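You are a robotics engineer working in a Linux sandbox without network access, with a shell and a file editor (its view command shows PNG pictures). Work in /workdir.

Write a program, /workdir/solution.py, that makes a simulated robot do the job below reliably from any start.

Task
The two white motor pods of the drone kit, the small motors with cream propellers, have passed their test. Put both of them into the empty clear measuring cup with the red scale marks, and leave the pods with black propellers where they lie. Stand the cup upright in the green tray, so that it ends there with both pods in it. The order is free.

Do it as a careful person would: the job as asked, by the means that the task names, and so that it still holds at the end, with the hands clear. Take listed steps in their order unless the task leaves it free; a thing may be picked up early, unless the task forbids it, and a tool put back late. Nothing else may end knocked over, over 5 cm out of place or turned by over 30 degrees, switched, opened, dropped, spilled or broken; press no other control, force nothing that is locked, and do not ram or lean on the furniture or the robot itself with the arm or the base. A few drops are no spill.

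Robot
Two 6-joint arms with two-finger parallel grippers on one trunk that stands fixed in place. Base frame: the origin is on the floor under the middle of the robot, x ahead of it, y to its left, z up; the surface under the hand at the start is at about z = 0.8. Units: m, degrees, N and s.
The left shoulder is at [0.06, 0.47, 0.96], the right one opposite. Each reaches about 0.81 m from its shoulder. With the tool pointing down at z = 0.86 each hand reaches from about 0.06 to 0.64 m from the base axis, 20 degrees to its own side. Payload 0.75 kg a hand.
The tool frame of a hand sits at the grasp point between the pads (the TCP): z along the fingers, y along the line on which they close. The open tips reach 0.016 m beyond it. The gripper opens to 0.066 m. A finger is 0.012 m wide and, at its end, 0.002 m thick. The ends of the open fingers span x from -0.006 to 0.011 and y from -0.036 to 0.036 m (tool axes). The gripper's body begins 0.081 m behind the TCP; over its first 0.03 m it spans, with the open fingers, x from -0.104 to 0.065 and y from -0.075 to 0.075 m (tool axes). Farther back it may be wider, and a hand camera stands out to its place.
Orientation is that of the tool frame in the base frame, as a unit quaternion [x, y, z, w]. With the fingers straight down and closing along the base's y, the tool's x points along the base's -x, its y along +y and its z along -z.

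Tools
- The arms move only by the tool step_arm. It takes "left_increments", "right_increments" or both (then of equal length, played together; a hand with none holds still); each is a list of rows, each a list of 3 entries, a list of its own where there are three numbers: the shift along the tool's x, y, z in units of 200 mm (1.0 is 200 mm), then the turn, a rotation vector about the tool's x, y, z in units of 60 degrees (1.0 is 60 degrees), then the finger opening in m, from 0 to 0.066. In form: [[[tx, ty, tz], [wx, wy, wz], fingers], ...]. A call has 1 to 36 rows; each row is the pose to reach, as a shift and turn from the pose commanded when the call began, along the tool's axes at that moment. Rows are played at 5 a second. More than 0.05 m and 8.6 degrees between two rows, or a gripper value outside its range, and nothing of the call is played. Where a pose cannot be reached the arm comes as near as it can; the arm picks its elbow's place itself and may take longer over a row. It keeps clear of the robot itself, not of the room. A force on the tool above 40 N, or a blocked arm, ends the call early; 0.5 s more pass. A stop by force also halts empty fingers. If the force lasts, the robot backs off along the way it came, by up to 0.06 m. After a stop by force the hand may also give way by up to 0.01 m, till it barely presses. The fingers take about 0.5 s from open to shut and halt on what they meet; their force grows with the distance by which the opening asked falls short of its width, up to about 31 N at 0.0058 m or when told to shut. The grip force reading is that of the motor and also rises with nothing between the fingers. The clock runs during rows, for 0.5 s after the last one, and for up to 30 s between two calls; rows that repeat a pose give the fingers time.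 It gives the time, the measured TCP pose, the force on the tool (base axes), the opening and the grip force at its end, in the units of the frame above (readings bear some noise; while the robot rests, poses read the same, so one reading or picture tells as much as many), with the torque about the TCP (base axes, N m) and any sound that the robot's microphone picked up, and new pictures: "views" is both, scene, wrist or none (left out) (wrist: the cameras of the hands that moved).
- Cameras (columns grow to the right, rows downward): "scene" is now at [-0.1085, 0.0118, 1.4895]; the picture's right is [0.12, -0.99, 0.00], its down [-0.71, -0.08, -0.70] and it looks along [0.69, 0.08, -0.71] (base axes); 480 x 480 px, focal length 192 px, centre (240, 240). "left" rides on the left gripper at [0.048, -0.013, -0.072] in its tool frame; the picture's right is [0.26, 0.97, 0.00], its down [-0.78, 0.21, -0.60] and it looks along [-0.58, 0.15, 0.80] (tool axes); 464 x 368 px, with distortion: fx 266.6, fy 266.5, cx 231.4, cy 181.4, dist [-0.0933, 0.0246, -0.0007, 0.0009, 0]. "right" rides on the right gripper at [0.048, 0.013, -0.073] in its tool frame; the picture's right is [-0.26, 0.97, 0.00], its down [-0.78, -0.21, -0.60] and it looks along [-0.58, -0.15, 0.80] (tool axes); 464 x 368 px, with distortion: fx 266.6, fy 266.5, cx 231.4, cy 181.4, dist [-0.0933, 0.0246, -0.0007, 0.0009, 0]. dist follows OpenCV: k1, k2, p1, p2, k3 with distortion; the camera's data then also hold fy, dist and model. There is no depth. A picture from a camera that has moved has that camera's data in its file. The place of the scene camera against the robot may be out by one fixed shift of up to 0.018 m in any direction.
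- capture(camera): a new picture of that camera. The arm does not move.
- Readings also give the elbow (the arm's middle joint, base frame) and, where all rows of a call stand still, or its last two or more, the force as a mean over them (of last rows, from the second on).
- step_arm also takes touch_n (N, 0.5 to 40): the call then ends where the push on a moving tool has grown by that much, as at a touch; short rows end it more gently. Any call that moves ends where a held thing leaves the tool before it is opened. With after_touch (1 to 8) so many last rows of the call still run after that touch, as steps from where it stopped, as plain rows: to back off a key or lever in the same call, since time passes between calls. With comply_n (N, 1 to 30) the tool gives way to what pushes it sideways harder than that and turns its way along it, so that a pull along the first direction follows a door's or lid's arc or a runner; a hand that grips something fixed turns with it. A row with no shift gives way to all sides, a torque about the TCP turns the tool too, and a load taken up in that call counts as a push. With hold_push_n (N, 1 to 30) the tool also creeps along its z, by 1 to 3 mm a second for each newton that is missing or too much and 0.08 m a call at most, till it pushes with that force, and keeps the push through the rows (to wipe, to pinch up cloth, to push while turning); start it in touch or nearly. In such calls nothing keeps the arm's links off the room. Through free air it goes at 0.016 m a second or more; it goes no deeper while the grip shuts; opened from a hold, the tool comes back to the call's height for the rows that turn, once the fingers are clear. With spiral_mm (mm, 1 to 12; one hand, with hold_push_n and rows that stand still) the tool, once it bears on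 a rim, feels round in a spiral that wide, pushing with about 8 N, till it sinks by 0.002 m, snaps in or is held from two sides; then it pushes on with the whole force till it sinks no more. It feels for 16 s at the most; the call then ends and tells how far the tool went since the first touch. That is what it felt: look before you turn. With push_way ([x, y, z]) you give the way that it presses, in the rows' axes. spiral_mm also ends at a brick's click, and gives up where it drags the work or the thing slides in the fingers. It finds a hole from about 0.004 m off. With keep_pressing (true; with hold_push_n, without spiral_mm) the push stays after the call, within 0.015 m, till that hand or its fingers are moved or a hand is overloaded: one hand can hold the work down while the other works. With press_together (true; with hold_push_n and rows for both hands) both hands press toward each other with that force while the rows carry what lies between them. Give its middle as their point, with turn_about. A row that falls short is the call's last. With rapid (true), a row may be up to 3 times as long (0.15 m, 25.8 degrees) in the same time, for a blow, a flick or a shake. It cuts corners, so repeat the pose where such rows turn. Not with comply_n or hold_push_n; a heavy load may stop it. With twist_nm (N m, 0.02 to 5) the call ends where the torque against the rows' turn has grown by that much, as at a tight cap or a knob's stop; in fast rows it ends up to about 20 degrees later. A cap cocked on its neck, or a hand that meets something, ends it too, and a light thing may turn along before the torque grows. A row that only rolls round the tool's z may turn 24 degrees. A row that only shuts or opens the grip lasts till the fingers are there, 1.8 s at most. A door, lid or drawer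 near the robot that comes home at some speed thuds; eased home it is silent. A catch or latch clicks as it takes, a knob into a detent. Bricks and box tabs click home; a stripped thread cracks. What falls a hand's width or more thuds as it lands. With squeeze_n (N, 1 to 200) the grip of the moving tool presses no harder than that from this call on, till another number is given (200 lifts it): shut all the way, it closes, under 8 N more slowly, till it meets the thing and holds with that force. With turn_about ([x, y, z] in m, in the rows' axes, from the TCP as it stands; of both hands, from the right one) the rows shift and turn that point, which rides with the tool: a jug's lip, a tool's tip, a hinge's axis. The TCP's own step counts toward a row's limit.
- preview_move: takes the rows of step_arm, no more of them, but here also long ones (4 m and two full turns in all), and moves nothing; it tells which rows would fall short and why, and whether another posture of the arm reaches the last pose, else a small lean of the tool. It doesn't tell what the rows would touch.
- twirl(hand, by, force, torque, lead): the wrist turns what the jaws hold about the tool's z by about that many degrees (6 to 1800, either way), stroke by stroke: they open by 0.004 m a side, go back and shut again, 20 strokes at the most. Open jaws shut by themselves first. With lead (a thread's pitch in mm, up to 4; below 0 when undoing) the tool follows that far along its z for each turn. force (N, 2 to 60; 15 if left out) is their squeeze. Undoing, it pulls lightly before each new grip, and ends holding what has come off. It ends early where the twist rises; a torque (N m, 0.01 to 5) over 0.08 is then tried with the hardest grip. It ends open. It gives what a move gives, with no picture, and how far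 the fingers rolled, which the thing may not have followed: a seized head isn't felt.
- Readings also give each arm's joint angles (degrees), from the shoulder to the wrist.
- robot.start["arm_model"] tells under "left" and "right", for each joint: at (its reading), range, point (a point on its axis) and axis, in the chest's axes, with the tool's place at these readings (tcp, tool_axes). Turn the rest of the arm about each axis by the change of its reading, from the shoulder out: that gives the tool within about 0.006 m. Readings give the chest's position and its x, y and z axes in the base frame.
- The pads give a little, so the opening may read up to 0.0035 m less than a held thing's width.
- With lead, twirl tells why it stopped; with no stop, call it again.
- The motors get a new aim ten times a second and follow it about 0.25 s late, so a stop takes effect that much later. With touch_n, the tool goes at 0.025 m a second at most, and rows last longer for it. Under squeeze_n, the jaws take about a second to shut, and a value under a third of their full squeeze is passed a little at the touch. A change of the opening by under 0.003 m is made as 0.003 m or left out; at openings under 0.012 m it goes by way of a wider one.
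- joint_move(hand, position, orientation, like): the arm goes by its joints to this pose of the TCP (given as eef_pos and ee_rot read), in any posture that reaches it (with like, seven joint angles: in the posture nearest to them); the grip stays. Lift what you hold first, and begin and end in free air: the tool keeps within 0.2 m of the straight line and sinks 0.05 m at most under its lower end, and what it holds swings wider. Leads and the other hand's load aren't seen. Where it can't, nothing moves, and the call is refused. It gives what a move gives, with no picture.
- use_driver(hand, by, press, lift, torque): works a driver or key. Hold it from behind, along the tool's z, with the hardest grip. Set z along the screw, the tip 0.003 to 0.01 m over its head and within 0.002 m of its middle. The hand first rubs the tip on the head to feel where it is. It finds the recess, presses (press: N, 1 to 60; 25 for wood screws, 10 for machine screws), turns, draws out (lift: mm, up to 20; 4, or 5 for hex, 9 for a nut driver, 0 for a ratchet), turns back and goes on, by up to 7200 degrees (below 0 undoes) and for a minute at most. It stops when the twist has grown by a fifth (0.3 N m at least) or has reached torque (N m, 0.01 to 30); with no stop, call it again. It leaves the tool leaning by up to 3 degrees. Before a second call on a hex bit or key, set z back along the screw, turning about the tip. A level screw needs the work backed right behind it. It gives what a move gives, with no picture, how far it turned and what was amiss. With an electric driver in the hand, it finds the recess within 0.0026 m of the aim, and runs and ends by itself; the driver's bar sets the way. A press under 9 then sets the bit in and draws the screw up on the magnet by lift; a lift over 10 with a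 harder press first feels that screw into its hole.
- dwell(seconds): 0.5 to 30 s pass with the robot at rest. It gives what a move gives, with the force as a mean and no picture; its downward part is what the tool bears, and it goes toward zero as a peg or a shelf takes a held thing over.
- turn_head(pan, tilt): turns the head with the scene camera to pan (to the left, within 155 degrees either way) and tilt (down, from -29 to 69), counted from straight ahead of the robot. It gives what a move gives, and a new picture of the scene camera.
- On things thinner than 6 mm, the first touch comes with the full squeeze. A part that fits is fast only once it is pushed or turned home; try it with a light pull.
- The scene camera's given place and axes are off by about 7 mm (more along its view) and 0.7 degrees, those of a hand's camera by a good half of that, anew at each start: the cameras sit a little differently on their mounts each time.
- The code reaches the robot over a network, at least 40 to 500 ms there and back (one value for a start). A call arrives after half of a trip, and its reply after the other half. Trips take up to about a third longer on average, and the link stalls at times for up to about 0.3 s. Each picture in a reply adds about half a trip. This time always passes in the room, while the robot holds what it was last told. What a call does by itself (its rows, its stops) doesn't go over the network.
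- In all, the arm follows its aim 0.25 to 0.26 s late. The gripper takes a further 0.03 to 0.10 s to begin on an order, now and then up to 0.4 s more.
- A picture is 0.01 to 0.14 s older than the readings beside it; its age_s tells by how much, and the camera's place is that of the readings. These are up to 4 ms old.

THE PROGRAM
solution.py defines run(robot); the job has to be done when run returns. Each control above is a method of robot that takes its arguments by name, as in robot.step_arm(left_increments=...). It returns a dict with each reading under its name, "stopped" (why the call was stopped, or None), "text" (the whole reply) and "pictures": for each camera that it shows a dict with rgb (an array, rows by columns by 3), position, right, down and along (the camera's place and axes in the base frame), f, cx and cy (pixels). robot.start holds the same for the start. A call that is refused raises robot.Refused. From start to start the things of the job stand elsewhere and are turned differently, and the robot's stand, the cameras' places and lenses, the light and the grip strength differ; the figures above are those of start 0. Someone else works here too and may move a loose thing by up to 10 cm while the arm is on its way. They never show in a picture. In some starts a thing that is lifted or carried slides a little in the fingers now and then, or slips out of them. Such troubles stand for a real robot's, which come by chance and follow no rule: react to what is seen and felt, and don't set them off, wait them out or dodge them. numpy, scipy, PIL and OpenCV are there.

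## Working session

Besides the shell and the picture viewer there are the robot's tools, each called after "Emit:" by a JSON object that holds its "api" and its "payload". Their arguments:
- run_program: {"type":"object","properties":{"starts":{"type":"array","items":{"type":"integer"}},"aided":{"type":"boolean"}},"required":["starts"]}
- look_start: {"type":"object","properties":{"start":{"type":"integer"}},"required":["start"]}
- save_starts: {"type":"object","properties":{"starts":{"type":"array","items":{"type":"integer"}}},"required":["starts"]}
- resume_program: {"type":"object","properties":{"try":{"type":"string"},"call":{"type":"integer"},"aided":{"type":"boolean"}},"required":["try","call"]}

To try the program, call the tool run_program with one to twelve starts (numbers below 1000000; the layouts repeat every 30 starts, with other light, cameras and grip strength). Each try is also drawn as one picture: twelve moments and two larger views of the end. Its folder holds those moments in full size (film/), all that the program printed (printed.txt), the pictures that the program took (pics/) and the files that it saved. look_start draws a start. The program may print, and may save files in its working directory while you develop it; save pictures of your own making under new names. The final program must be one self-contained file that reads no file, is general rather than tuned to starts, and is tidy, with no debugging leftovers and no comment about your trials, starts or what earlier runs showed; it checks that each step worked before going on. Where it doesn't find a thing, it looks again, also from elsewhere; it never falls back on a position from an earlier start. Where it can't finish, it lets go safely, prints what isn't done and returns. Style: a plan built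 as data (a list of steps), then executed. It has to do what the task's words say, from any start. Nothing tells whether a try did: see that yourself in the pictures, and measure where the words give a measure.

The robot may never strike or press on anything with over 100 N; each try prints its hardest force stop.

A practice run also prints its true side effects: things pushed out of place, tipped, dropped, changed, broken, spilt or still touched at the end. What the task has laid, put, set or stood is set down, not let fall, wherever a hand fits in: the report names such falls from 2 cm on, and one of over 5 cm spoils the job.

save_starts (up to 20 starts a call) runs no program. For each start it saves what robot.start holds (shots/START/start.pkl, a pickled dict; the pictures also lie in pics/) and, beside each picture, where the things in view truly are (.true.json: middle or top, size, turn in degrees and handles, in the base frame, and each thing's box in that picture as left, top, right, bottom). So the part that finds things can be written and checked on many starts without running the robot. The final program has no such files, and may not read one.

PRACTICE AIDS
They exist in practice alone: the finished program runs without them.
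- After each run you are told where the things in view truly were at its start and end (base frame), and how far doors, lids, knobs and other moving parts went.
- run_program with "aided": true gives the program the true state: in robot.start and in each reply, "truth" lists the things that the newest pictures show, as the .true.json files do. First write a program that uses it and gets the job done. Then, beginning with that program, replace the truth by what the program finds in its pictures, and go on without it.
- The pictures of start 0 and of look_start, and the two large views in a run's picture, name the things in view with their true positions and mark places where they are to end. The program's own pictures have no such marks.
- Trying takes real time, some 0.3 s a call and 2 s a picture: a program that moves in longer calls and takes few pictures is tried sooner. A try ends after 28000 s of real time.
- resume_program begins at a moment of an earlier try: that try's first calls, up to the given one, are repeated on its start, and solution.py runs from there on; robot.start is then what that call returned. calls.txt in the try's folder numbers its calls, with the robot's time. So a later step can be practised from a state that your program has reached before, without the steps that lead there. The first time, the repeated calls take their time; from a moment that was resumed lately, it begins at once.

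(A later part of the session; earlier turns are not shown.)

```bash
cd /workdir; cat src/e_pods.py src/f_bench.py src/g_plans.py
```

```text
# ---------------------------------------------------------------- the pods
# A pod's frame has its origin at the propeller's hub, z along the shaft and x toward the middle of the guard.

GUARD_RADIUS, GUARD_LEVEL, GUARD_SPAN, BLADE_LEVEL = 0.034, 0.002, 55.0, -0.0015
POD_MIDDLE, POD_BALANCE = np.array([0.015, 0.0, -0.0185]), np.array([0.003, 0.0, -0.018])
BODY = np.array([[-39, 3.9], [-36, 4.6], [-31, 5.1], [-26, 5.4], [-20, 5.5], [-15, 5.7], [-11, 3.7], [-7, 3.7]]) / 1000


def guard_arc(degrees):
    a = np.radians(degrees)
    return np.stack([GUARD_RADIUS * np.cos(a), GUARD_RADIUS * np.sin(a), GUARD_LEVEL + 0 * a], -1)


def struts(count):
    t = np.linspace(0.08, 0.96, count)[:, None]
    curve = np.hstack([(1 - t) ** 3, 3 * t * (1 - t) ** 2, 3 * t * t * (1 - t), t ** 3]) @ np.array(
        [[1.4, 6.1, -19.3], [10.0, 9.0, -15.2], [25.5, 13.2, -18.6], [30.3, 15.5, 2.0]]) / 1000
    return [curve, curve * [1, -1, 1]]


def sections(line, width, depth, across=(0.1, 1.0, 0.2)):
    """Elliptic cross-sections along a line: the middle and two half axes of each."""
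    way = unit(np.gradient(line, axis=0))
    second = unit(np.cross(way, across))
    return np.stack([line, np.cross(second, way) * np.reshape(width, (-1, 1)), second * np.reshape(depth, (-1, 1))], 1)


def guard_sections():
    arc = sections(guard_arc(np.linspace(1 - GUARD_SPAN, GUARD_SPAN - 1, 23)), 0.0016, 0.0007, UP)
    return np.concatenate([arc] + [sections(line, 0.0011, 0.0011) for line in struts(11)])


def body_sections():
    level = np.linspace(-0.036, -0.013, 10)
    radius = np.interp(level, BODY[:6, 0], BODY[:6, 1])
    hub = [[-0.001 * UP, 0.0027 * np.eye(3)[n], 0.0027 * np.eye(3)[n - 1]] for n in range(3)]
    return np.concatenate([sections(level[:, None] * UP, radius, radius), hub])


def blade_sections(degrees):
    out = np.linspace(0.006, 0.027, 7)
    width = np.interp(out, [0.006, 0.013, 0.02, 0.027], [0.003, 0.0043, 0.0041, 0.0028])
    blade = sections(np.c_[out, 0 * out, BLADE_LEVEL + 0 * out], width, 0.0005, [0.0, 0.96, -0.28])
    return np.concatenate([blade @ turn(2, degrees + half).T for half in (0, 180)])


def pod_balls(blade):
    """The pod as small balls (x, y, z, radius); the first 25 are the guard's arc, the last 16 the propeller."""
    out = np.r_[np.linspace(-0.0283, -0.005, 8), np.linspace(0.005, 0.0283, 8)]
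    parts = [(guard_arc(np.linspace(-GUARD_SPAN, GUARD_SPAN, 25)), 0.0012), (np.concatenate(struts(13)), 0.0012),
             (BODY[:, :1] * UP, BODY[:, 1]), (-0.001 * UP[None], 0.0026),
             (out[:, None] * turn(2, blade)[:, 0] + BLADE_LEVEL * UP, 0.0022)]
    return np.concatenate([np.c_[middles, np.broadcast_to(radius, len(middles))] for middles, radius in parts])


def climb(score, spread, rounds, count=96):
    """Random search, from zeros, for the few numbers with the best score."""
    chance, mean, scatter = np.random.default_rng(0), np.zeros(len(spread)), np.diag(np.square(spread))
    for _ in range(rounds):
        tries = chance.multivariate_normal(mean, scatter, count, method="eigh")
        best = tries[np.argsort(-score(tries))[:count // 8]]
        scatter, mean = 0.45 * scatter + 0.55 * (best - mean).T @ (best - mean) / len(best), best.mean(0)
    return mean


def dark_and_pale(view, blur):
    """Two measures of each pixel: one high for black things, one high for white and cream things."""
    if ("tones", blur) not in view.cache:
        r, g, b = np.moveaxis(view.rgb.astype(np.float32), -1, 0)
        tones = np.stack([-np.log(0.1 * r + 0.4 * g + 0.5 * b + 10), 1.6 * np.log(r + 20) - 0.6 * np.log(b + 20)], -1)
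        view.cache["tones", blur] = cv2.GaussianBlur(tones, (0, 0), 0.55 * blur)
    return view.cache["tones", blur]


class Pod:
    """A motor pod: its pose, the angle of its propeller, its colour and how well its guard showed."""

    def __init__(self, place, axes, blade=0.0, white=None):
        self.place, self.axes, self.blade, self.white, self.score = place, axes, blade, white, 0.0

    def at(self, local):
        return self.place + local @ self.axes.T

    def balls(self):
        balls = pod_balls(self.blade)
        return np.c_[self.at(balls[:, :3]), balls[:, 3]]

    def carried(self, pose):
        """The same pod, taken from the frame with this pose into the frame around it."""
        return Pod(pose[0] + pose[1] @ self.place, pose[1] @ self.axes, self.blade, self.white)

    def nudged(self, by):
        axes = self.axes @ spin(by[..., 3:] / 0.025)
        return self.at(POD_MIDDLE) + by[..., :3] - axes @ POD_MIDDLE, axes

    def keep_near(self, spread, point=None):
        """A penalty for poses away from this one, and a stiffer one for moving a point that is held."""
        marks = np.array([[0.0, 0.0, -0.035], [0.02, 0.028, 0.0], [0.02, -0.028, 0.0]])
        if point is not None:
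            marks = np.r_[marks, [(point - self.place) @ self.axes] * 6]
        start = self.at(marks)

        def penalty(places, axes):
            moved = np.linalg.norm(places[:, None] + marks @ flipped(axes) - start, axis=-1)
            return 0.008 * np.log1p((moved / spread) ** 2).sum(1)
        return penalty

    def outline(self, view, parts, blur):
        """Points just outside and just inside both edges of each cross-section, as this view sees it."""
        ray = parts[:, 0] - (view.place - self.place) @ self.axes
        across = unit(np.cross(unit(np.cross(parts[:, 1], parts[:, 2])), ray))
        half = np.hypot((across * parts[:, 1]).sum(1), (across * parts[:, 2]).sum(1))
        pixel = blur * np.linalg.norm(ray, axis=1) / view.focal[0]
        inside, outside = np.maximum(half - pixel, 0), np.maximum(half, 0.6 * pixel) + pixel
        return (parts[:, 0] + np.stack([-outside, -inside, inside, outside])[..., None] * across).astype(np.float32)

    def matcher(self, views, parts, pale, blur):
        """A function that tells for many nudges how well these parts then stand out from their background."""
        outlines = [self.outline(view, parts, blur).reshape(-1, 3) for view in views]

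        def match(by):
            places, axes = self.nudged(by)
            total, count = 0.0, 0.0
            for view, outline in zip(views, outlines):
                local = outline @ (flipped(axes) @ view.axes).astype(np.float32)
                local += ((places - view.place) @ view.axes)[:, None]
                uv = view.pixels(local).reshape(len(by), 4, -1, 2)
                tones = sample(dark_and_pale(view, blur), uv)
                tone = np.where(pale, tones[..., 1], tones[..., 0])
                a, b = np.tanh(2 * (tone[:, 1] - tone[:, 0])), np.tanh(2 * (tone[:, 2] - tone[:, 3]))
                seen = view.sees(uv[:, 0]) & view.sees(uv[:, 3])
                total, count = total + ((a + b + 2 * np.minimum(a, b)) / 4 * seen).mean(1), count + seen.mean(1)
            return total / (0.75 * count + 0.25 * max(count.max(), 0.4 * len(views)))
        return match

    def shows(self, views, parts, pale):
        return float(self.matcher(views, parts, pale, 1)(np.zeros((1, 6)))[0])

    def parts(self):
        parts = guard_sections()
        guard = len(parts)
        if self.white is not None:
            parts = np.concatenate([parts, body_sections(), blade_sections(self.blade)])
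        return parts, (np.arange(len(parts)) >= guard) & bool(self.white)

    def fit(self, views, blurs=(2, 1), penalty=lambda places, axes: 0.0):
        for blur in blurs:
            match = self.matcher(views, *self.parts(), blur)
            by = climb(lambda by: match(by) - penalty(*self.nudged(by)), [0.0006 * blur] * 6,
                       7 if len(views) > 3 else 16)
            self.place, self.axes = self.nudged(by)
        self.score = self.shows(views, guard_sections(), False)
        return self

    def is_clear(self, views):
        """Whether guard, body and propeller all show where this pose puts them."""
        rest = self.shows(views, body_sections(), self.white) + self.shows(views, blade_sections(self.blade), self.white)
        return self.score > 0.2 and rest > 0.3 and self.score + rest > 0.65

    def overlaps(self, other):
        return (cKDTree(other.balls()[:, :3]).query(self.balls()[:60, :3])[0] < 0.003).mean() > 0.35

    def find_blade(self, views, white, angles):
        """The best of these propeller angles for a pod of this colour, and how well it shows."""
        scores = [self.shows(views, blade_sections(angle), white) for angle in angles]
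        return float(angles[np.argmax(scores)]), max(scores)

    def find_colour(self, views):
        found = {white: self.find_blade(views, white, np.arange(-90, 90, 6)) for white in (True, False)}
        self.white = max(found, key=lambda white: found[white][1] + self.shows(views, body_sections(), white))
        self.blade, _ = self.find_blade(views, self.white, found[self.white][0] + np.arange(-4, 5, 2))


def balls_of(things):
    return np.concatenate([np.zeros((0, 4))] + [thing.balls() for thing in things])


def thin_dark_lines(view):
    if "lines" not in view.cache:
        dark = dark_and_pale(view, 1)[..., 0]
        around = cv2.morphologyEx(dark, cv2.MORPH_OPEN, cv2.getStructuringElement(cv2.MORPH_ELLIPSE, (7, 7)))
        view.cache["lines"] = np.clip((dark - around - 0.06) / 0.4, 0, 1)
    return view.cache["lines"]


def unexplained_lines(view, pods):
    """The thin dark lines of a view, with those that belong to known pods played down."""
    lines = thin_dark_lines(view)
    return np.where(view.cover(balls_of(pods), 0.001), np.minimum(lines, np.float32(0.3)), lines)


def guess_guards(views, low, high, known, count, chance):
    """Likely poses of guards in a box: arcs through the places that look dark and thin from all sides."""
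    step = 0.0013
    grid = np.stack(np.meshgrid(*[np.arange(a, b, step, np.float32) for a, b in zip(low, high)], indexing="ij"), -1)
    total, seen = 0.0, 0
    for view in views:
        uv = view.project(grid)
        visible = view.sees(uv)
        total, seen = total + visible * sample(unexplained_lines(view, known), uv), seen + visible
    volume = (total / np.maximum(seen + 0.3, 0.5 * len(views) + 1)).astype(np.float32)
    wide = np.pad(np.maximum(volume, ndimage.maximum_filter(volume, 3) - 0.15) ** 2, 1)

    def value(points):
        index = np.clip(np.rint((points - low) / step).astype(int) + 1, 0, np.array(wide.shape) - 1)
        return wide[index[..., 0], index[..., 1], index[..., 2]]

    peaks = np.flatnonzero(volume >= ndimage.maximum_filter(volume, 3) - 0.04)
    points = grid.reshape(-1, 3)[peaks[np.argsort(-volume.ravel()[peaks])[:1500]]]
    pairs = cKDTree(points).query_pairs(0.054, output_type="ndarray")
    a, b = points[pairs[chance.permutation(len(pairs))[:200000]].T]
    half = np.linalg.norm(b - a, axis=1) / 2
    a, b, half = (v[half > 0.018][:40000] for v in (a, b, half))
    y = unit(b - a)
    first, swing = unit(np.cross(y, chance.normal(size=y.shape))), np.radians(np.arange(0, 360, 15))[:, None, None]
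    x = np.cos(swing) * first + np.sin(swing) * np.cross(y, first)
    hubs = (a + b) / 2 - x * np.sqrt(GUARD_RADIUS ** 2 - half ** 2)[:, None]
    x, y, hubs = x.reshape(-1, 3), np.broadcast_to(y, x.shape).reshape(-1, 3), hubs.reshape(-1, 3)
    for degrees, keep in (([-14, 0, 14], 30000), (np.linspace(-40, 40, 15), 1500)):
        score = sum(value(hubs + along * x + across * y) for along, across, _ in guard_arc(np.array(degrees, float)))
        x, y, hubs = (v[np.argsort(-score)[:keep]] for v in (x, y, hubs))
    turns = np.array([turn(2, degrees) @ turn(0, flip) for degrees in range(-24, 25, 4) for flip in (0, 180)])
    axes = (np.stack([x, y, np.cross(x, y)], -1)[:, None] @ turns).reshape(-1, 3, 3)
    places = np.repeat(hubs, len(turns), 0) - GUARD_LEVEL * axes[..., 2]
    score = value(places[:, None] + guard_sections()[:, 0] @ flipped(axes)).mean(1)
    score[places[:, 2] + np.minimum(axes[:, 2, 2] * BODY[0, 0], 0) < TABLE - 0.004] = 0
    guesses = []
    while len(guesses) < count and len(score) and score.max() > 0:
        best = np.argmax(score)
        guesses.append(Pod(places[best], axes[best]))
        score[(np.linalg.norm(places - places[best], axis=1) < 0.008) & (angle_between(axes, axes[best]) < 22)] = 0
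    return guesses


def detect_pods(views, middle, half, known=(), bottom=TABLE, top=TABLE + 0.062, tries=2):
    """The pods within a box, apart from those already known."""
    low, high = np.r_[middle[:2] - half, bottom], np.r_[middle[:2] + half, top]
    pods, chance = list(known), np.random.default_rng(0)
    while tries:
        before, guesses = len(pods), guess_guards(views, low, high, pods, 12, chance)
        for pod in sorted((guess.fit(views, (2,)) for guess in guesses), key=lambda pod: -pod.score):
            if pod.score > 0.1 and not any(pod.overlaps(other) for other in pods):
                pod.fit(views, (1,)).find_colour(views)
                if pod.fit(views, (1.5, 1)).is_clear(views) and not any(pod.overlaps(other) for other in pods):
                    pods.append(pod)
        tries -= len(pods) == before
    return pods[len(known):]


# ---------------------------------------------------------------- searching the bench

TRAY_SIZE, TRAY_HEIGHT, TRAY_FLOOR = np.array([0.12, 0.085]), 0.022, 0.003


def mosaic(views, grid, measure):
    """Weighted sum over the views of a measure of their pixels at each point of a grid, and the sum of the weights."""
    total, seen = 0.0, 0.0
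    for view in views:
        uv, offset = view.project(grid), grid - view.place
        distance = np.linalg.norm(offset, axis=-1)
        weight = view.sees(uv) * (offset @ view.axes[:, 2] > 0.3 * distance) * (offset[..., 2] / distance) ** 4
        total, seen = total + sample(measure(view).astype(np.float32), uv) * weight, seen + weight
    return total, seen


def small_cream_things(view):
    r, g, b = np.moveaxis(view.rgb.astype(np.float32) + 5, -1, 0)
    pale = dark_and_pale(view, 1)[..., 1]
    small = pale - cv2.morphologyEx(pale, cv2.MORPH_OPEN, cv2.getStructuringElement(cv2.MORPH_ELLIPSE, (13, 13)))
    return np.clip(small / 0.6 - 0.4, 0, 1) * (r > b) * (r < 1.5 * g) * (g < 1.1 * r)


def thin_black_things(view):
    return thin_dark_lines(view) * np.clip(2 - view.rgb.max(-1) / 45, 0, 1)


def likely_pod_spots(views, middle, half):
    """Places where thin black and small cream things lie together, likeliest first."""
    grid, promise = table_grid(middle, half, 0.002, TABLE + 0.02), 1.0
    for measure in (thin_black_things, small_cream_things):
        total, seen = (cv2.GaussianBlur(a, (0, 0), 10) for a in mosaic(views, grid, measure))
        promise = promise * total / (seen + 0.1)
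    promise = cv2.GaussianBlur(promise, (0, 0), 14)
    peaks = (promise == ndimage.maximum_filter(promise, 41)) & (promise > 0)
    return list(grid[peaks][np.argsort(-promise[peaks])])


def green_things(view):
    r, g, b = np.moveaxis(view.rgb.astype(np.float32) + 4, -1, 0)
    return np.clip((np.minimum(g / r - 0.1, g / b) - 1.05) / 0.15, 0, 1)


class Tray:
    def __init__(self, place, yaw, score):
        self.place, self.yaw, self.score = place, yaw, score

    def spare(self, cup):
        """Gap between the foot of a cup at this place and the nearest wall (below zero: not inside)."""
        local = (cup - self.place) @ turn(2, self.yaw)
        return (TRAY_SIZE / 2 - 0.003 - np.abs(local[:2])).min() - CUP_FOOT

    def balls(self):
        edge = np.linspace(-0.5, 0.5, 13)
        rim = np.concatenate([np.c_[edge, 0 * edge + side][:, ::order] for side in (-0.5, 0.5) for order in (1, -1)])
        local = np.c_[rim * TRAY_SIZE, np.full(len(rim), TRAY_HEIGHT - 0.002)]
        return np.c_[self.place + local @ turn(2, self.yaw).T, np.full(len(rim), 0.002)]


def locate_tray(views, near, half):
    """The best place within a square for a green rectangle of the tray's size with nothing green around it."""
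    grid = table_grid(near, half + 0.09, 0.002, TABLE + 0.6 * TRAY_HEIGHT)
    green, seen = mosaic(views, grid, green_things)
    green, seen = green / (seen + 0.02), seen / (seen + 0.02)
    patch, scores, yaws = table_grid(np.zeros(2), 0.09, 0.002), [], np.arange(0, 180, 3)
    for yaw in yaws:
        beyond = (np.abs(patch @ turn(2, yaw))[..., :2] - TRAY_SIZE / 2).max(-1)
        shares = []
        for band in (beyond < 0) & (beyond > -0.02), (beyond > 0) & (beyond < 0.014):
            total, count = (cv2.filter2D(a, -1, band / band.sum())[45:-45, 45:-45] for a in (green, seen))
            shares.append(total / np.maximum(count, 0.5))
        scores.append(shares[0] - shares[1])
    scores = np.array(scores)
    best = np.unravel_index(scores.argmax(), scores.shape)[0]
    weight = np.maximum(scores[best] - scores.max() + 0.04, 0)
    place = np.average(grid[45:-45, 45:-45].reshape(-1, 3), 0, weight.ravel())
    return Tray(np.r_[place[:2], TABLE], float(yaws[best]), float(scores.max()))


# ---------------------------------------------------------------- choosing grasps and releases

PINCH_OPENING, RELEASE_OPENING, STAND_OFF = 0.016, 0.010, 0.03


def clearance(places, axes, opening, balls):
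    """For each tool pose the least distance between the hand and these balls."""
    if not len(balls) or not len(places):
        return np.full(len(places), 1.0)
    return np.array([(hand_clearance((balls[:, :3] - place) @ frame, opening) - balls[:, 3]).min()
                     for place, frame in zip(places, axes)])


def ease(eye, places, axes):
    """Degrees of room that the joints have at these poses; a stretched elbow counts as short of room."""
    q = eye.joints_for(places, axes)
    return np.minimum(joint_room(q), 0.5 * (q[..., 2] - JOINT_LOW[2]))


def plan_pinch(eye, pod, obstacles):
    """The tool pose that pinches one end of a pod's guard, with the pod's body in view of the camera."""
    end, where, slant, depth = every([-1, 1], [45, 48, 51], np.radians(np.arange(55, 131, 5)), [0.004, 0.005])
    ahead, closing = np.c_[np.cos(slant), -end * np.sin(slant), 0 * end], -end[:, None] * UP
    axes = pod.axes @ np.stack([np.cross(closing, ahead), closing, ahead], -1)
    places = pod.at(guard_arc(end * where) + ahead * (depth - TIP)[:, None])
    backs = [places - back * axes[..., 2] for back in (0.0, 0.5 * STAND_OFF, STAND_OFF)]
    room = np.min([ease(eye, spots, axes) for spots in (places, backs[2], places + 0.07 * UP)], 0)
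    fingers, body = hand_heights(places, axes, PINCH_OPENING)
    fine = np.flatnonzero((room > 3) & (fingers > 0.003) & (body > 0.025) & (axes[:, 2, 2] < -0.1))
    others = np.min([clearance(spots[fine], axes[fine], PINCH_OPENING, obstacles) for spots in backs], 0)
    own = np.min([clearance(places[fine], axes[fine], opening, pod.balls()[25:]) for opening in (0.003, PINCH_OPENING)], 0)
    score = 1000 * np.minimum(others, 0.005) + 1500 * np.minimum(own, 0.002) + 0.25 * np.minimum(room[fine], 16)
    score += (500 * depth - 0.15 * np.abs(where - 48) - 2.5 * np.abs(slant - np.pi / 2))[fine]
    score[(others < 0.0005) | (own < -0.002)] = -np.inf
    if not np.isfinite(score).any():
        raise Trouble("no way to reach a pod's guard")
    return places[fine[score.argmax()]], axes[fine[score.argmax()]]


def plan_lift(pod, obstacles):
    """The upward direction in which a pod comes free of its neighbours best."""
    azimuth, tilt = every(np.arange(0, 360, 30), [0, 12, 24, 36])
    ways = (turn(2, azimuth) @ turn(1, tilt))[..., 2]
    if not len(obstacles):
        return UP
    balls, tree = pod.balls(), cKDTree(obstacles[:, :3])
    apart, nearest = tree.query(balls[:, :3] + ways[:, None, None] * np.linspace(0.003, 0.045, 15)[:, None, None])
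    gaps = (apart - balls[:, 3] - obstacles[nearest, 3]).min(-1)
    return ways[np.argmax(np.minimum(gaps, 0.004).mean(1) - 0.00002 * tilt)]


BALL_SIZES = np.array([1.2, 2.2, 4.0, 5.8])


def rest_heights(contents):
    """For balls of each size, on a millimetre grid round the cup's axis: the height at which they come to rest."""
    x, y = np.meshgrid(np.arange(-110, 111.0), np.arange(-110, 111.0), indexing="ij")
    out, maps = np.hypot(x, y), []
    foot, rim, top = 1000 * (CUP_FOOT - CUP_WALL), 1000 * (CUP_RIM - CUP_WALL), 1000 * CUP_HEIGHT
    for size in BALL_SIZES + 0.5:
        on_rim = top + 0.8 * np.sqrt(np.maximum(size ** 2 - np.maximum(np.abs(out - rim - 0.5) - 0.5, 0) ** 2, 0))
        height = np.where(out < rim - size, (out + size - foot) * top / (rim - foot), np.where(out < rim + 1 + size, on_rim, 0))
        for ball in contents:
            overlap = (size + ball[3]) ** 2 - (x - ball[0]) ** 2 - (y - ball[1]) ** 2
            height = np.where(overlap > 0, np.maximum(height, ball[2] + 0.8 * np.sqrt(np.abs(overlap))), height)
        maps.append(height)
    return np.array(maps, np.float32)


class Release:
    """Finds how a held pod (given in the tool frame) sinks deepest into the cup, beside what is already there."""

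    def __init__(self, eye, held, cup, contents, obstacles):
        self.eye, self.held, self.cup, self.obstacles = eye, held, cup, obstacles
        heights = rest_heights(1000 * (balls_of(contents) - np.r_[cup.place, 0]))
        self.windows = np.lib.stride_tricks.sliding_window_view(heights, (35, 35), (1, 2))
        back, across, side = every([0.001, 0.004, 0.007, 0.01, 0.014, 0.018, 0.024], np.linspace(-1, 1, 5), [-1, 1])
        half, outer = (np.interp(back, FINGER[:, 0], FINGER[:, n]) for n in (1, 3))
        fingers = np.c_[across * (half - 0.001), side * (RELEASE_OPENING / 2 + outer - 0.0014), TIP - back, 0 * back + 0.0012]
        self.balance = held.at(POD_BALANCE)
        self.balls = 1000 * (np.r_[held.balls(), fingers] - np.r_[self.balance, 0])

    def room(self, axes):
        """Joint room with these tool axes, from over the cup down into it and out again."""
        places = self.cup.place + 0.07 * UP - axes @ self.balance
        room = np.min([ease(self.eye, places + way, axes) for way in (0.0, 0.07 * UP, -0.04 * axes[..., 2])], 0)
        return np.where((hand_heights(places, axes, RELEASE_OPENING)[1] > 0.025) & (axes[..., 2, 2] < -0.17), room, -90)

    def sink(self, axes):
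        """For these tool axes: the cost (about the pod's height in millimetres) of the best place, and that place."""
        points = self.balls[:, :3] @ axes.T
        cell, size = np.rint(points[:, :2]).astype(int) + 110 - 17, np.abs(self.balls[:, 3:] - BALL_SIZES).argmin(1)
        height = (self.windows[size, cell[:, 0], cell[:, 1]] - points[:, 2, None, None].astype(np.float32)).max(0)
        height = cv2.GaussianBlur(height, (0, 0), 1.2)
        x, y = np.mgrid[-17:18, -17:18]
        middle = 1000 * axes @ (self.held.at(POD_MIDDLE) - self.balance)
        cost = height + 0.5 * middle[2] + np.maximum(np.hypot(x, y) - 14, 0)
        cost += np.maximum(np.hypot(x + middle[0], y + middle[1]) - 14, 0)
        best = np.unravel_index(cost.argmin(), cost.shape)
        return cost[best], self.cup.place + np.array([x[best], y[best], height[best]]) / 1000 - axes @ self.balance

    def best(self, axes, extra):
        """The best tool pose with one of these tool axes, each with an extra cost."""
        room, found = self.room(axes), []
        for n in np.flatnonzero(room > 4):
            cost, place = self.sink(axes[n])
            found.append((cost + extra[n] + 0.2 * max(12 - room[n], 0), place, axes[n]))
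        for _, place, frame in sorted(found, key=lambda entry: entry[0]):
            if clearance([place, place - 0.04 * frame[:, 2]], [frame] * 2, RELEASE_OPENING, self.obstacles).min() > 0.01:
                return place, frame
        raise Trouble("no way to bring a pod into the cup")

    def anywhere(self, first):
        """The best pose of all; for the first pod, one that leaves the arm room to turn for the second."""
        yaw, forth, sideways = every(np.arange(0, 360, 10), np.radians(np.arange(-32, 33, 8)), np.radians(np.arange(6, 47, 8)))
        hand = np.sign(self.held.axes[1, 2])
        axes = turn(2, yaw) @ spin(np.c_[-hand * sideways, forth, 0 * yaw]) @ self.held.axes.T
        later = np.min([self.room(turn(2, hand * degrees) @ axes) for degrees in (-45, -25, 10)], 0)
        return self.best(axes, first * 0.15 * np.clip(20 - later, 0, 30))

    def near(self, axes, degrees):
        """The best pose with tool axes close to these."""
        turns = np.radians(np.transpose(every(*[[-degrees, 0, degrees]] * 3)))
        return self.best(spin(turns) @ axes, 4 * np.linalg.norm(turns, axis=1))


CUP_LIFT = TRAY_HEIGHT + 0.014


def plan_carry(eye, cup, goal, contents, obstacles, walls):
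    """Tool poses that take the cup from the side and set it down at the goal, turned as suits the arm."""
    height, tilt, roll, azimuth = every([0.04, 0.046, 0.052], np.arange(35, 76, 5), [0, 180], np.arange(0, 360, 10))
    axes = tool_axes(azimuth, tilt, roll)
    ends = [place + height[:, None] * UP for place in (cup.place, goal)]
    rooms = [np.min([ease(eye, places + way, axes) for way in (0.0, CUP_LIFT * UP, -0.06 * axes[..., 2])], 0) for places in ends]
    rooms[0][hand_heights(ends[0], axes, WIDE_OPEN)[1] < 0.012] = -90
    own, found = balls_of([cup] + contents), []
    for n in np.flatnonzero(rooms[0] > 4):
        way_in = ends[0][n] - np.arange(0, 0.07, 0.015)[:, None] * axes[n, :, 2]
        gap = min(clearance(way_in, [axes[n]] * 5, WIDE_OPEN, np.r_[own, obstacles]).min(),
                  clearance(way_in[:1], [axes[n]], 2 * cup_radius(height[n]), balls_of(contents))[0] + 0.001)
        for m in range(n - n % 36, n - n % 36 + 36):
            turned = abs((azimuth[m] - azimuth[n] + 180) % 360 - 180)
            if gap > -0.001 and rooms[1][m] > 2 and turned <= 90:
                score = 2000 * min(gap, 0.004) + 0.3 * min(rooms[0][n], 15) + 0.4 * min(rooms[1][m], 15) + 100 * height[n]
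                found.append((score - 0.02 * turned, n, m))
    for _, n, m in sorted(found, reverse=True)[:3000]:
        start, end = (ends[0][n] + CUP_LIFT * UP, axes[n]), (ends[1][m] + CUP_LIFT * UP, axes[m])
        way = eye.joints_for(*between(start, end, np.linspace(0, 1, 40)))
        if joint_room(way).min() > 2 and np.abs(np.diff(way, axis=0)).max() < 9:
            if clearance([ends[1][m]], [axes[m]], WIDE_OPEN, walls)[0] > 0.004:
                return (ends[0][n], axes[n]), (ends[1][m], axes[m])
    raise Trouble("no way to carry the cup to the tray")
```

```bash
cd /workdir; cat src/h_job.py; cat dev/dbg.py dev/xlib.py dev/rp.py dev/sh.py dev/mod.py dev/mk.sh
```

```text
# ---------------------------------------------------------------- the job

SURVEY = np.array([[20, 12, 85, 0, 53, -150], [35, -10, 110, 0, 70, -50], [50, -15, 118, 0, 65, 60],
                   [60, -18, 119, 0, 48, 150], [55, -3, 104, 0, 49, 150], [75, 19, 79, 0, 42, 150],
                   [62, 19, 79, 0, 42, 150], [48, 19, 79, 0, 42, 150], [32, 19, 79, 0, 42, 150]], float)
BENCH_MIDDLE, BENCH_HALF = np.array([0.5, 0.1]), 0.36
FAINT_CUP, CLEAR_CUP, LEAST_TRAY = 0.2, 0.58, 0.55


def note(*values):
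    pass


class Job:
    """What is known of the bench, and the actions that the plan is made of. None stands for: to be looked at."""

    def __init__(self, robot):
        self.robot, self.arm, self.other_arm = robot, Arm(robot, "left"), Arm(robot, "right")
        self.eye, self.overview, self.surveys = self.arm.eye, None, 0
        self.cup, self.cup_hint, self.contents = None, None, []
        self.tray, self.tray_hint = None, None
        self.loose, self.pod_hints, self.held, self.carry = [], [], None, None
        self.withdrawn = False

    # What holds at present

    def arm_aside(self):
        return self.other_arm.q[0] < 8

    def surveyed(self):
        return self.overview is not None

    def cup_known(self):
        return self.cup is not None

    def pods_known(self):
        return sum(pod.white for pod in self.loose + self.contents) + (self.held is not None) >= 2

    def is_in(self, pod):
        middles = pod.at(np.array([POD_MIDDLE, POD_BALANCE])) - self.cup.place
        return middles[:, 2].max() < CUP_HEIGHT - 0.003 and np.hypot(*middles[:, :2].T).max() < CUP_FOOT

    def loaded(self, count):
        return sum(pod.white and self.is_in(pod) for pod in self.contents) >= count

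    def picked(self, count):
        return self.held is not None or self.loaded(count)

    def tray_known(self):
        return self.tray is not None

    def cup_in_tray(self):
        return self.tray.spare(self.cup.place) > -0.003

    def cup_taken(self):
        return self.carry is not None or self.cup_in_tray()

    # Looking

    def look_around(self, target, distance, count, slant):
        """Pictures of a place from several sides."""
        self.arm.rise()
        if self.held is None:
            self.arm.opening = WIDE_OPEN
        views = []
        for farther in (0.0, 0.03, 0.06, 0.1):
            postures = self.arm.viewpoints(target, distance + farther, count, slant)
            if len(postures) == count:
                break
        for q in postures:
            self.arm.travel(q)
            views.append(self.arm.look(learn=self.held is None))
            if self.held is not None:
                views[-1].free &= 1 - views[-1].cover(self.held.carried(self.arm.pose).balls(), 0.004)
        if not views:
            raise Trouble("a place cannot be looked at")
        self.eye.calibrate()
        return views

    def make_room(self):
        self.other_arm.travel(np.r_[5.0, self.other_arm.q[1:]])

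    def survey(self):
        self.arm.rise()
        if self.held is None:
            self.arm.opening = WIDE_OPEN
        views, shift = [], (0, -9, 6)[self.surveys % 3] * np.eye(6)[0]
        for number, q in enumerate(SURVEY + shift):
            self.arm.travel(q)
            views.append(self.arm.look(learn=self.held is None))
            if number in (3, len(SURVEY) - 1):
                self.eye.calibrate()
        self.overview, self.surveys = views, self.surveys + 1

    def floor_at(self, place):
        return TABLE + TRAY_FLOOR * (self.tray_hint is not None and self.tray_hint.spare(place) > -0.01)

    def inspect_cup(self):
        near = self.cup_hint if self.cup_hint is not None else locate_cup(self.overview, BENCH_MIDDLE - [0.1, 0], 0.32).place
        views, floor = self.look_around(near + 0.05 * UP, 0.2, 5, 45), self.floor_at(near)
        cup, lately = locate_cup(views, near, 0.13, floor), locate_cup(views[-2:], near, 0.13, floor)
        note("cup", cup.place, cup.score, "lately", lately.place, lately.score)
        if lately.score > CLEAR_CUP and np.linalg.norm(lately.place - cup.place) > 0.004:
            self.cup_hint = lately.place
            raise Trouble("the cup has been moved")
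        least = FAINT_CUP if self.contents else CLEAR_CUP - 0.1
        if cup.score < CLEAR_CUP and self.contents:
            aloft = detect_pods(views, near, 0.11, bottom=TABLE + 0.05, top=TABLE + 0.13)
            middles = [pod.at(POD_MIDDLE) for pod in aloft if pod.at(POD_MIDDLE)[2] > TABLE + 0.045]
            if middles:
                cup = locate_cup(views, np.mean(middles, 0), 0.012, floor)
            else:
                least = CLEAR_CUP - 0.1
            note("cup by pods", cup.place, cup.score, aloft)
        if cup.score < least:
            self.cup_hint = self.overview = None
            raise Trouble("the cup is not to be seen")
        self.cup_hint = cup.place
        if np.linalg.norm(cup.place - near) > 0.04:
            raise Trouble("the cup has been moved")
        if self.contents:
            self.contents = self.find_contents(views, cup)
        self.cup = cup

    def find_contents(self, views, cup):
        expected = len(self.contents)
        for distance in (0.16, 0.2, None):
            found = detect_pods(views, cup.place, 0.05, bottom=TABLE + 0.01, top=TABLE + 0.13)
            found = [pod for pod in found if np.linalg.norm((pod.at(POD_BALANCE) - cup.place)[:2]) < 0.04]
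            note("contents", found)
            if len(found) >= expected or distance is None:
                break
            views = views + self.look_around(cup.place + 0.075 * UP, distance, 4, 55)
        if len(found) < expected:
            self.pod_hints.append(np.r_[cup.place[:2], TABLE + 0.02])
        return found

    def find_pods(self):
        if not self.pod_hints:
            self.overview = None if self.spots_tried else self.overview
            self.spots_tried = not self.spots_tried
            if self.overview is None:
                raise Trouble("a white pod is not to be seen")
            self.pod_hints = likely_pod_spots(self.overview, BENCH_MIDDLE, BENCH_HALF)[:3]
        spot, views = self.pod_hints.pop(0), []
        for distance in (0.21, 0.26):
            views += self.look_around(spot, distance, 6, 50)
            found = detect_pods(views, spot, 0.12, self.contents)
            note("pods at", spot, found)
            self.loose = found + [pod for pod in self.loose if np.abs(pod.at(POD_MIDDLE) - spot)[:2].max() > 0.1
                                  and not any(pod.overlaps(other) for other in found)]
            if self.pods_known():
                self.pod_hints, self.spots_tried = [], False
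                return

    spots_tried = False

    def find_tray(self):
        near = self.tray_hint or locate_tray(self.overview, BENCH_MIDDLE - [0.1, 0.1], 0.32)
        tray = locate_tray(self.look_around(near.place + 0.05 * UP, 0.24, 3, 40), near.place, 0.13)
        note("tray", tray.place, tray.yaw, tray.score)
        if tray.score < LEAST_TRAY:
            self.tray_hint = self.overview = None
            raise Trouble("the green tray is not to be seen")
        self.tray = self.tray_hint = tray

    def tray_from_head(self):
        """The tray as the head's camera has it; good only for telling how far it has moved."""
        view = View(self.robot.capture(camera="scene")["pictures"]["scene"])
        return locate_tray([view], self.tray.place, 0.15)

    # The pods

    def obstacles(self, apart=None):
        things = [pod for pod in self.loose + self.contents if pod is not apart] + [self.cup]
        return balls_of(things + [self.tray_hint] * (self.tray_hint is not None))

    def lose_track(self, pod):
        """Forget where a pod lies, so that it is looked for again."""
        if pod in self.contents:
            self.cup = None
        else:
            self.loose.remove(pod)
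            self.pod_hints = [np.r_[pod.at(POD_MIDDLE)[:2], TABLE + 0.02]]

    def pick_pod(self):
        arm = self.arm
        perched = sorted(self.contents, key=lambda pod: -pod.at(POD_MIDDLE)[2])
        nearest = sorted((pod for pod in self.loose if pod.white), key=lambda pod: pod.place[0])
        pod = perched[0] if any(not self.is_in(pod) for pod in perched) else nearest[0]
        place, axes = plan_pinch(self.eye, pod, self.obstacles(pod))
        ready = place - STAND_OFF * axes[:, 2]
        arm.rise()
        arm.opening = PINCH_OPENING
        arm.travel(self.eye.joints_for(ready + 0.06 * UP, axes))
        arm.slide((ready, axes))
        arm.settle((ready, axes))
        again = Pod(pod.place, pod.axes, pod.blade, pod.white).fit([arm.look(learn=False)], (3, 2, 1), pod.keep_near(0.002))
        pinched = (place + TIP * axes[:, 2] - pod.place) @ pod.axes
        shift = again.at(pinched) - pod.at(pinched)
        note("ready", again, "shift", shift @ axes)
        if again.score < 0.12 or np.linalg.norm(shift) > 0.005:
            self.lose_track(pod)
            raise Trouble("a pod has been moved")
        arm.slide((place - 0.008 * axes[:, 2], axes), 0.005)
        arm.slide((place, axes), 0.004)
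        arm.settle((place, axes))
        arm.grip(0.0, 8, squeeze_n=200)
        note("shut", arm.width)
        if not 0.0012 < arm.width < 0.006:
            arm.let_go(PINCH_OPENING)
            arm.slide((ready, axes), 0.005)
            self.lose_track(pod)
            raise Trouble("the fingers missed a pod's guard")
        way = plan_lift(pod, self.obstacles(pod))
        (self.contents if pod in self.contents else self.loose).remove(pod)
        self.hold(pod.carried(undone(arm.pose)))
        arm.slide((place + 0.045 * way, axes), 0.005)
        arm.rise()
        self.check_held(arm.look(learn=False))

    def hold(self, held):
        self.held, self.arm.load, self.arm.least_width = held, held.balls(), 0.001

    def check_held(self, view):
        """See how the pod now sits in the fingers."""
        pose = self.arm.pose
        pod = self.held.carried(pose)
        pod.fit([view], (4, 3, 2, 1), pod.keep_near(0.003, pose[0] + (TIP - 0.004) * pose[1][:, 2]))
        note("held", pod, "was", self.held.carried(pose))
        self.hold(pod.carried(undone(pose)))

    def check_cup(self, view):
        """Make sure from the side that the cup still stands where it stood."""
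        view.free &= 1 - view.cover(self.held.carried(self.arm.pose).balls(), 0.002)
        here = locate_cup([view], self.cup.place, 0.002, self.cup.place[2])
        wide = locate_cup([view], self.cup.place, 0.1, self.cup.place[2])
        note("side", here.place - self.cup.place, here.score, wide.place - self.cup.place, wide.score)

    def put_pod(self):
        arm = self.arm
        others = balls_of(self.loose + [self.tray_hint] * (self.tray_hint is not None))
        place, axes = Release(self.eye, self.held, self.cup, self.contents, others).anywhere(not self.contents)
        top = balls_of([self.cup] + self.contents)[:, 2].max() - TABLE
        over = place + (top + 0.012 - self.arm.load_height(place, axes)) * UP
        arm.travel(self.eye.joints_for(over + 0.02 * UP, axes), 0.025)
        arm.slide((over, axes))
        view = arm.look(learn=False)
        self.check_held(view)
        self.check_cup(view)
        place, axes = Release(self.eye, self.held, self.cup, self.contents, others).near(axes, 4)
        arm.slide((np.r_[place[:2], over[2]], axes))
        arm.settle((np.r_[place[:2], over[2]], axes))
        for above in (0.03, 0.012):
            arm.slide((place + above * UP, axes), 0.005)
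        view = arm.look(learn=False)
        self.check_held(view)
        self.check_cup(view)
        arm.slide((place + 0.001 * UP, axes), 0.003)
        arm.settle((place + 0.001 * UP, axes), tries=2)
        note("release", self.held.carried(arm.pose), arm.look(learn=False) and "")
        self.contents.append(self.held.carried(arm.pose))
        self.held = self.cup = None
        arm.let_go(RELEASE_OPENING)
        arm.slide((place - 0.025 * axes[:, 2], axes), 0.004)
        arm.slide((place - 0.04 * axes[:, 2] + 0.07 * UP, axes), 0.015)

    # The cup

    def take_cup(self):
        arm = self.arm
        goal = self.tray.place + TRAY_FLOOR * UP
        obstacles = balls_of(self.loose + [self.tray])
        (place, axes), _ = plan_carry(self.eye, self.cup, goal, self.contents, obstacles, self.tray.balls())
        ready = place - 0.06 * axes[:, 2]
        arm.opening = WIDE_OPEN
        arm.travel(self.eye.joints_for(ready + 0.07 * UP, axes))
        arm.slide((ready, axes))
        arm.settle((ready, axes))
        view = arm.look(learn=False)
        wide = locate_cup([view], self.cup.place, 0.1, self.cup.place[2])
        note("before grasp", wide.place - self.cup.place, wide.score, [pod.shows([view], *pod.parts()) for pod in self.contents])
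        arm.slide((place - 0.02 * axes[:, 2], axes), 0.006)
        arm.slide((place, axes), 0.005)
        arm.settle((place, axes))
        arm.grip(0.0, 9, squeeze_n=12)
        note("shut on cup", arm.width, arm.squeeze)
        if not 0.046 < arm.width < 0.06:
            arm.let_go(WIDE_OPEN)
            arm.slide((ready, axes))
            self.cup = None
            raise Trouble("the fingers missed the cup")
        arm.least_width, self.carry = 0.04, _

    def set_cup_down(self):
        arm = self.arm
        place, axes = self.carry
        here = arm.pose
        arm.slide((here[0] + CUP_LIFT * UP, here[1]), 0.006)
        arm.look(learn=False)
        arm.slide((place + CUP_LIFT * UP, axes), 0.012)
        arm.settle((place + CUP_LIFT * UP, axes))
        arm.look(learn=False)
        arm.slide((place + 0.008 * UP, axes), 0.005)
        arm.slide((place - 0.001 * UP, axes), 0.003, free=False)
        arm.look(learn=False)
        self.cup_hint, self.cup, self.tray, self.carry = self.tray.place + TRAY_FLOOR * UP, None, None, None
        arm.let_go(WIDE_OPEN)
        arm.slide((place - 0.06 * axes[:, 2], axes), 0.006)
        arm.rise()

    def withdraw(self):
        self.arm.rise()
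        self.arm.travel(SURVEY[0] * [1, 1, 1, 1, 1, 0])
        self.withdrawn = True

    def recover(self):
        """Take stock after something has slipped out of the fingers."""
        below = self.arm.pose[0]
        if self.held is not None:
            self.pod_hints = [np.r_[below[:2], TABLE + 0.02]]
        if self.carry is not None:
            self.cup_hint, self.tray = np.r_[below[:2], TABLE], None
        self.held = self.carry = self.cup = None


# Each step: what it is for, how to tell that this holds, what to do otherwise, and how often that may be tried.
PLAN = [
    ("move the right arm aside", Job.arm_aside, Job.make_room, 2),
    ("look over the bench", Job.surveyed, Job.survey, 5),
    ("find the cup and see what is in it", Job.cup_known, Job.inspect_cup, 30),
    ("find both white pods", Job.pods_known, Job.find_pods, 14),
    ("pick up a white pod", lambda job: job.picked(1), Job.pick_pod, 8),
    ("put it into the cup", lambda job: job.loaded(1), Job.put_pod, 8),
    ("pick up the other white pod", lambda job: job.picked(2), Job.pick_pod, 10),
    ("put it into the cup as well", lambda job: job.loaded(2), Job.put_pod, 10),
    ("find the green tray", Job.tray_known, Job.find_tray, 12),
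    ("take hold of the cup", Job.cup_taken, Job.take_cup, 7),
    ("stand the cup in the tray", Job.cup_in_tray, Job.set_cup_down, 7),
    ("take the hand away", lambda job: job.withdrawn, Job.withdraw, 2),
]


def run(robot):
    """Do the first step of the plan whose result does not hold, again and again, till all of them hold."""
    job, tries = Job(robot), [0] * len(PLAN)
    while (number := next((n for n, step in enumerate(PLAN) if not step[1](job)), None)) is not None:
        purpose, _, action, most = PLAN[number]
        if tries[number] == most:
            print("Not done:", "; ".join(step[0] for step in PLAN[number:-1]))
            return
        tries[number] += 1
        note("STEP", purpose)
        try:
            action(job)
        except Trouble as trouble:
            print(f"Trying to {purpose}: {trouble}.")
            if isinstance(trouble, Slipped):
                job.recover()
    print("Both white pods are in the cup, and the cup stands in the tray.")
import time,traceback
_run=run; STATE={}
def _fmt(v):
    if isinstance(v,Pod):
        j=STATE['job']; c=j.cup_hint if j.cup_hint is not None else np.zeros(3)
        s='<%s hub %s z %s b %.0f s %.2f'%('W' if v.white else 'b',v.place.round(4),v.axes[:,2].round(2),v.blade,v.score)
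        if np.linalg.norm((v.place-c)[:2])<.06: s+=' mid %s com %s up %s'%(((v.at(POD_MIDDLE)-c)*1000).round(),((v.at(POD_BALANCE)-c)*1000).round(),v.axes[2].round(2))
        return s+'>'
    if isinstance(v,list): return ''.join('\n      '+_fmt(x) for x in v) if v and isinstance(v[0],Pod) else str([_fmt(x) for x in v])
    if isinstance(v,float): return '%.4g'%v
    return str(v)
NOTES=[]
def _plain(v): return [_plain(x) for x in v] if isinstance(v,list) else dict(v.__dict__) if isinstance(v,(Pod,Cup,Tray)) else v
def note(*values):
    NOTES.append((STATE['spy'].n,_plain(list(values))))
    spy=STATE['spy']; PRINT(spy.n,'t%.0f'%spy.last['t'],*[_fmt(v) for v in values])
    if values[0] in ('release','contents','shut','shut on cup'):
        c=next((t for t in spy.truth if t['name']=='measuring cup'),None)
        if c: PRINT('      TRUE cup',c['centre'],c.get('tilt'),[((np.array(t['centre'])-c['centre']+[0,0,.04])*1000).round().tolist() for t in spy.truth if 'white clock' in t['name']])
    if values[0] in ('release','held','ready') and spy.truth:
        j=STATE['job']; c=next((t for t in spy.truth if t['name']=='measuring cup'),None); pod=values[1]
        P=[t for t in spy.truth if t['name']=='propeller']
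        if c and P and j.cup is not None:
            off=j.cup.place+[0,0,.04]-c['centre']; p=min(P,key=lambda t:np.linalg.norm(t['centre']+off-pod.place)); T=j.arm.pose[1]
            PRINT('      hub err(tool)',((p['centre']+off-pod.place)@T*1000).round(1),'axis err',np.degrees(np.cross(pod.axes[:,2],unit(p['axis']))@T).round(1),'q',j.arm.q.round())
_init=Job.__init__
def _spy_init(self,robot): STATE['job']=self; _init(self,robot)
Job.__init__=_spy_init
_print=print
def print(*a,**k):
    _print(*a,**k)
    if 'file' not in k: PRINT('PRINT',*a)
_add=Eye.add
def _spy_add(self,*a,**k):
    v=_add(self,*a,**k); v.call=STATE['spy'].n; v.truth=STATE['spy'].truth; return v
Eye.add=_spy_add
def run(robot):
    spy=STATE['spy']=Spy(robot); pickle.dump(dict(robot.start),open('start.pkl','wb')); t=time.process_time()
    try: _run(spy)
    except Exception: PRINT(traceback.format_exc()); _print('CRASH')
    finally:
        PRINT('end',spy.n,spy.last['t'],'cpu',time.process_time()-t,STATE['job'].eye.errors); save(); e=STATE['job'].eye
        pickle.dump(dict(errors=e.errors,poses={v.call:(v.place,v.axes) for v in e.views},notes=NOTES),open('eye.pkl','wb'))

import pickle
LOG=[]
def PRINT(*a):
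    with open('out.txt','a') as f: print(*a,file=f)
np.set_printoptions(suppress=True,linewidth=200,precision=4)
class Spy:
    def __init__(s,robot): s.r=robot; s.start=robot.start; s.Refused=robot.Refused; s.last=robot.start; s.n=0; s.where={}; s.truth=robot.start.get('truth',[])
    def __getattr__(s,name):
        f=getattr(s.r,name)
        def g(**kw):
            r=f(**kw); s.n+=1; LOG.append((name,dict(r),kw))
            if 'left_eef_pos' in r: s.last=r
            if r.get('stopped'): PRINT('STOPPED',s.n,r['stopped'])
            if 'out of reach' in r.get('text','') or 'short' in r.get('text',''): PRINT('SHORT',s.n,r['text'][-300:])
            if r.get('truth'):
                s.truth=r['truth']
                for t in s.truth:
                    if t['name'] in ('measuring cup','pass tray'):
                        o=s.where.get(t['name']); s.where[t['name']]=t['centre']
                        if o and np.abs(np.subtract(o,t['centre'])).max()>.0025: PRINT('   ## moved',s.n,t['name'],o,t['centre'],t.get('tilt'))
            return r
        return g
def save(): pickle.dump(LOG,open('log.pkl','wb'))
def tell(spy,names=('white','measuring cup','propeller')):
    for t in spy.truth:
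        if any(n in t['name'] for n in names): PRINT('   ',{k:v for k,v in t.items() if k in('name','centre','size','yaw','tilt','axis','now','foot_top_z')})
def rep(tag,arm,pose=None):
    h=arm.pose; r=arm.robot.last
    PRINT(arm.robot.n,tag,h[0],'' if pose is None else ('err',((h[0]-pose[0])*1000).round(1),round(float(angle_between(h[1],pose[1])),1)),'w',arm.width,arm.squeeze,'F',r[arm.side+'_ft_force'],'q',arm.q.round(0))
from mod import *
import os,lay
def replay(run,cal=(3,8,16),fresh=False):
    f=f'/tmp/rp_{run}.pkl'
    if os.path.exists(f) and not fresh:
        E=pickle.load(open(f,'rb')); return E
    L=pickle.load(open(f'../runs/{run}/log.pkl','rb')); n=int(run.split('start')[1])
    st=pickle.load(open(f'../runs/{run}/start.pkl','rb')) if os.path.exists(f'../runs/{run}/start.pkl') else start_of(n)
    E=Eye('left',st); w=.066
    for e in L:
        w=e[1].get('left_grip_width',w)
        if e[0]=='capture':
            v=E.add(e[1]['pictures']['left'],w); v.truth=e[1].get('truth')
            if len(E.views)-1 in cal: E.calibrate()
    E.calibrate(); pickle.dump(E,open(f,'wb')); return E
def views_of(run):
    """All left views of a full run, by call number, with the run's last calibration."""
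    f=f'/tmp/vw_{run}.pkl'
    if os.path.exists(f): return pickle.load(open(f,'rb'))
    L=pickle.load(open(f'../runs/{run}/log.pkl','rb')); st=pickle.load(open(f'../runs/{run}/start.pkl','rb')); E=Eye('left',st); w=.066; V={}
    saved=pickle.load(open(f'../runs/{run}/eye.pkl','rb')) if os.path.exists(f'../runs/{run}/eye.pkl') else None
    if saved: E.errors=saved['errors']
    for i,e in enumerate(L):
        w=e[1].get('left_grip_width',w)
        if e[0]=='capture' and 'left' in e[1]['pictures']:
            p=e[1]['pictures']['left']; learn=not saved and w>.064 and p['along'][2]<-.5 and len(E.keys)<45
            v=V[i+1]=E.add(p,w,learn=learn); v.truth=e[1].get('truth')
            if learn and len(E.keys) in (4,9,20): E.calibrate()
            if saved and i+1 in saved['poses']: v.place,v.axes=saved['poses'][i+1]
    if not saved: E.calibrate()
    E.pairs=E.keys=[]
    for v in V.values(): v.marks=None
    pickle.dump((E,V),open(f,'wb')); return E,V
def span(V,a,b): return [v for k,v in V.items() if a<=k<=b]
from mod import *
L=pickle.load(open(f'../runs/{sys.argv[1]}/log.pkl','rb'))
P=[(i+1,c,p['rgb']) for i,e in enumerate(L) for c,p in (e[1].get('pictures') or {}).items() if c!='scene']
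want=set()
for part in sys.argv[2].split(','):
    a=[int(x) for x in part.split('-')]; want|=set(range(a[0],a[-1]+1))
P=[p for p in P if p[0] in want]
cols=int(sys.argv[3]) if len(sys.argv)>3 else 4
sheet([p[2] for p in P],cols,label=[f'{p[0]}' for p in P],gamma=0.75,scale=float(sys.argv[4]) if len(sys.argv)>4 else 0.85)
import glob,sys,pickle,time
sys.path.insert(0,'/workdir/dev')
for _f in sorted(glob.glob('/workdir/src/[a-z]_*.py')): exec(compile(open(_f).read(),_f,'exec'))
from data import sheet,load,plot
np.set_printoptions(suppress=True,linewidth=200,precision=4)
def start_of(n): return pickle.load(open(f'/workdir/shots/{n}/start.pkl','rb'))
def q_of(r,side='left'): return inverse(side,np.array(r[side+'_eef_pos']),Rotation.from_quat(r[side+'_ee_rot']).as_matrix())
def show_err(e): return 'dq %s mount %s %s base %s %s'%(e[:6].round(2),(e[6:9]*1000).round(1),np.degrees(e[9:12]).round(2),np.degrees(e[12:14]).round(2),(e[14:]*1000).round(1))
#!/bin/sh
cd /workdir/dev; cat ../src/[a-y]_*.py xlib.py "$@" > ../solution.py
```

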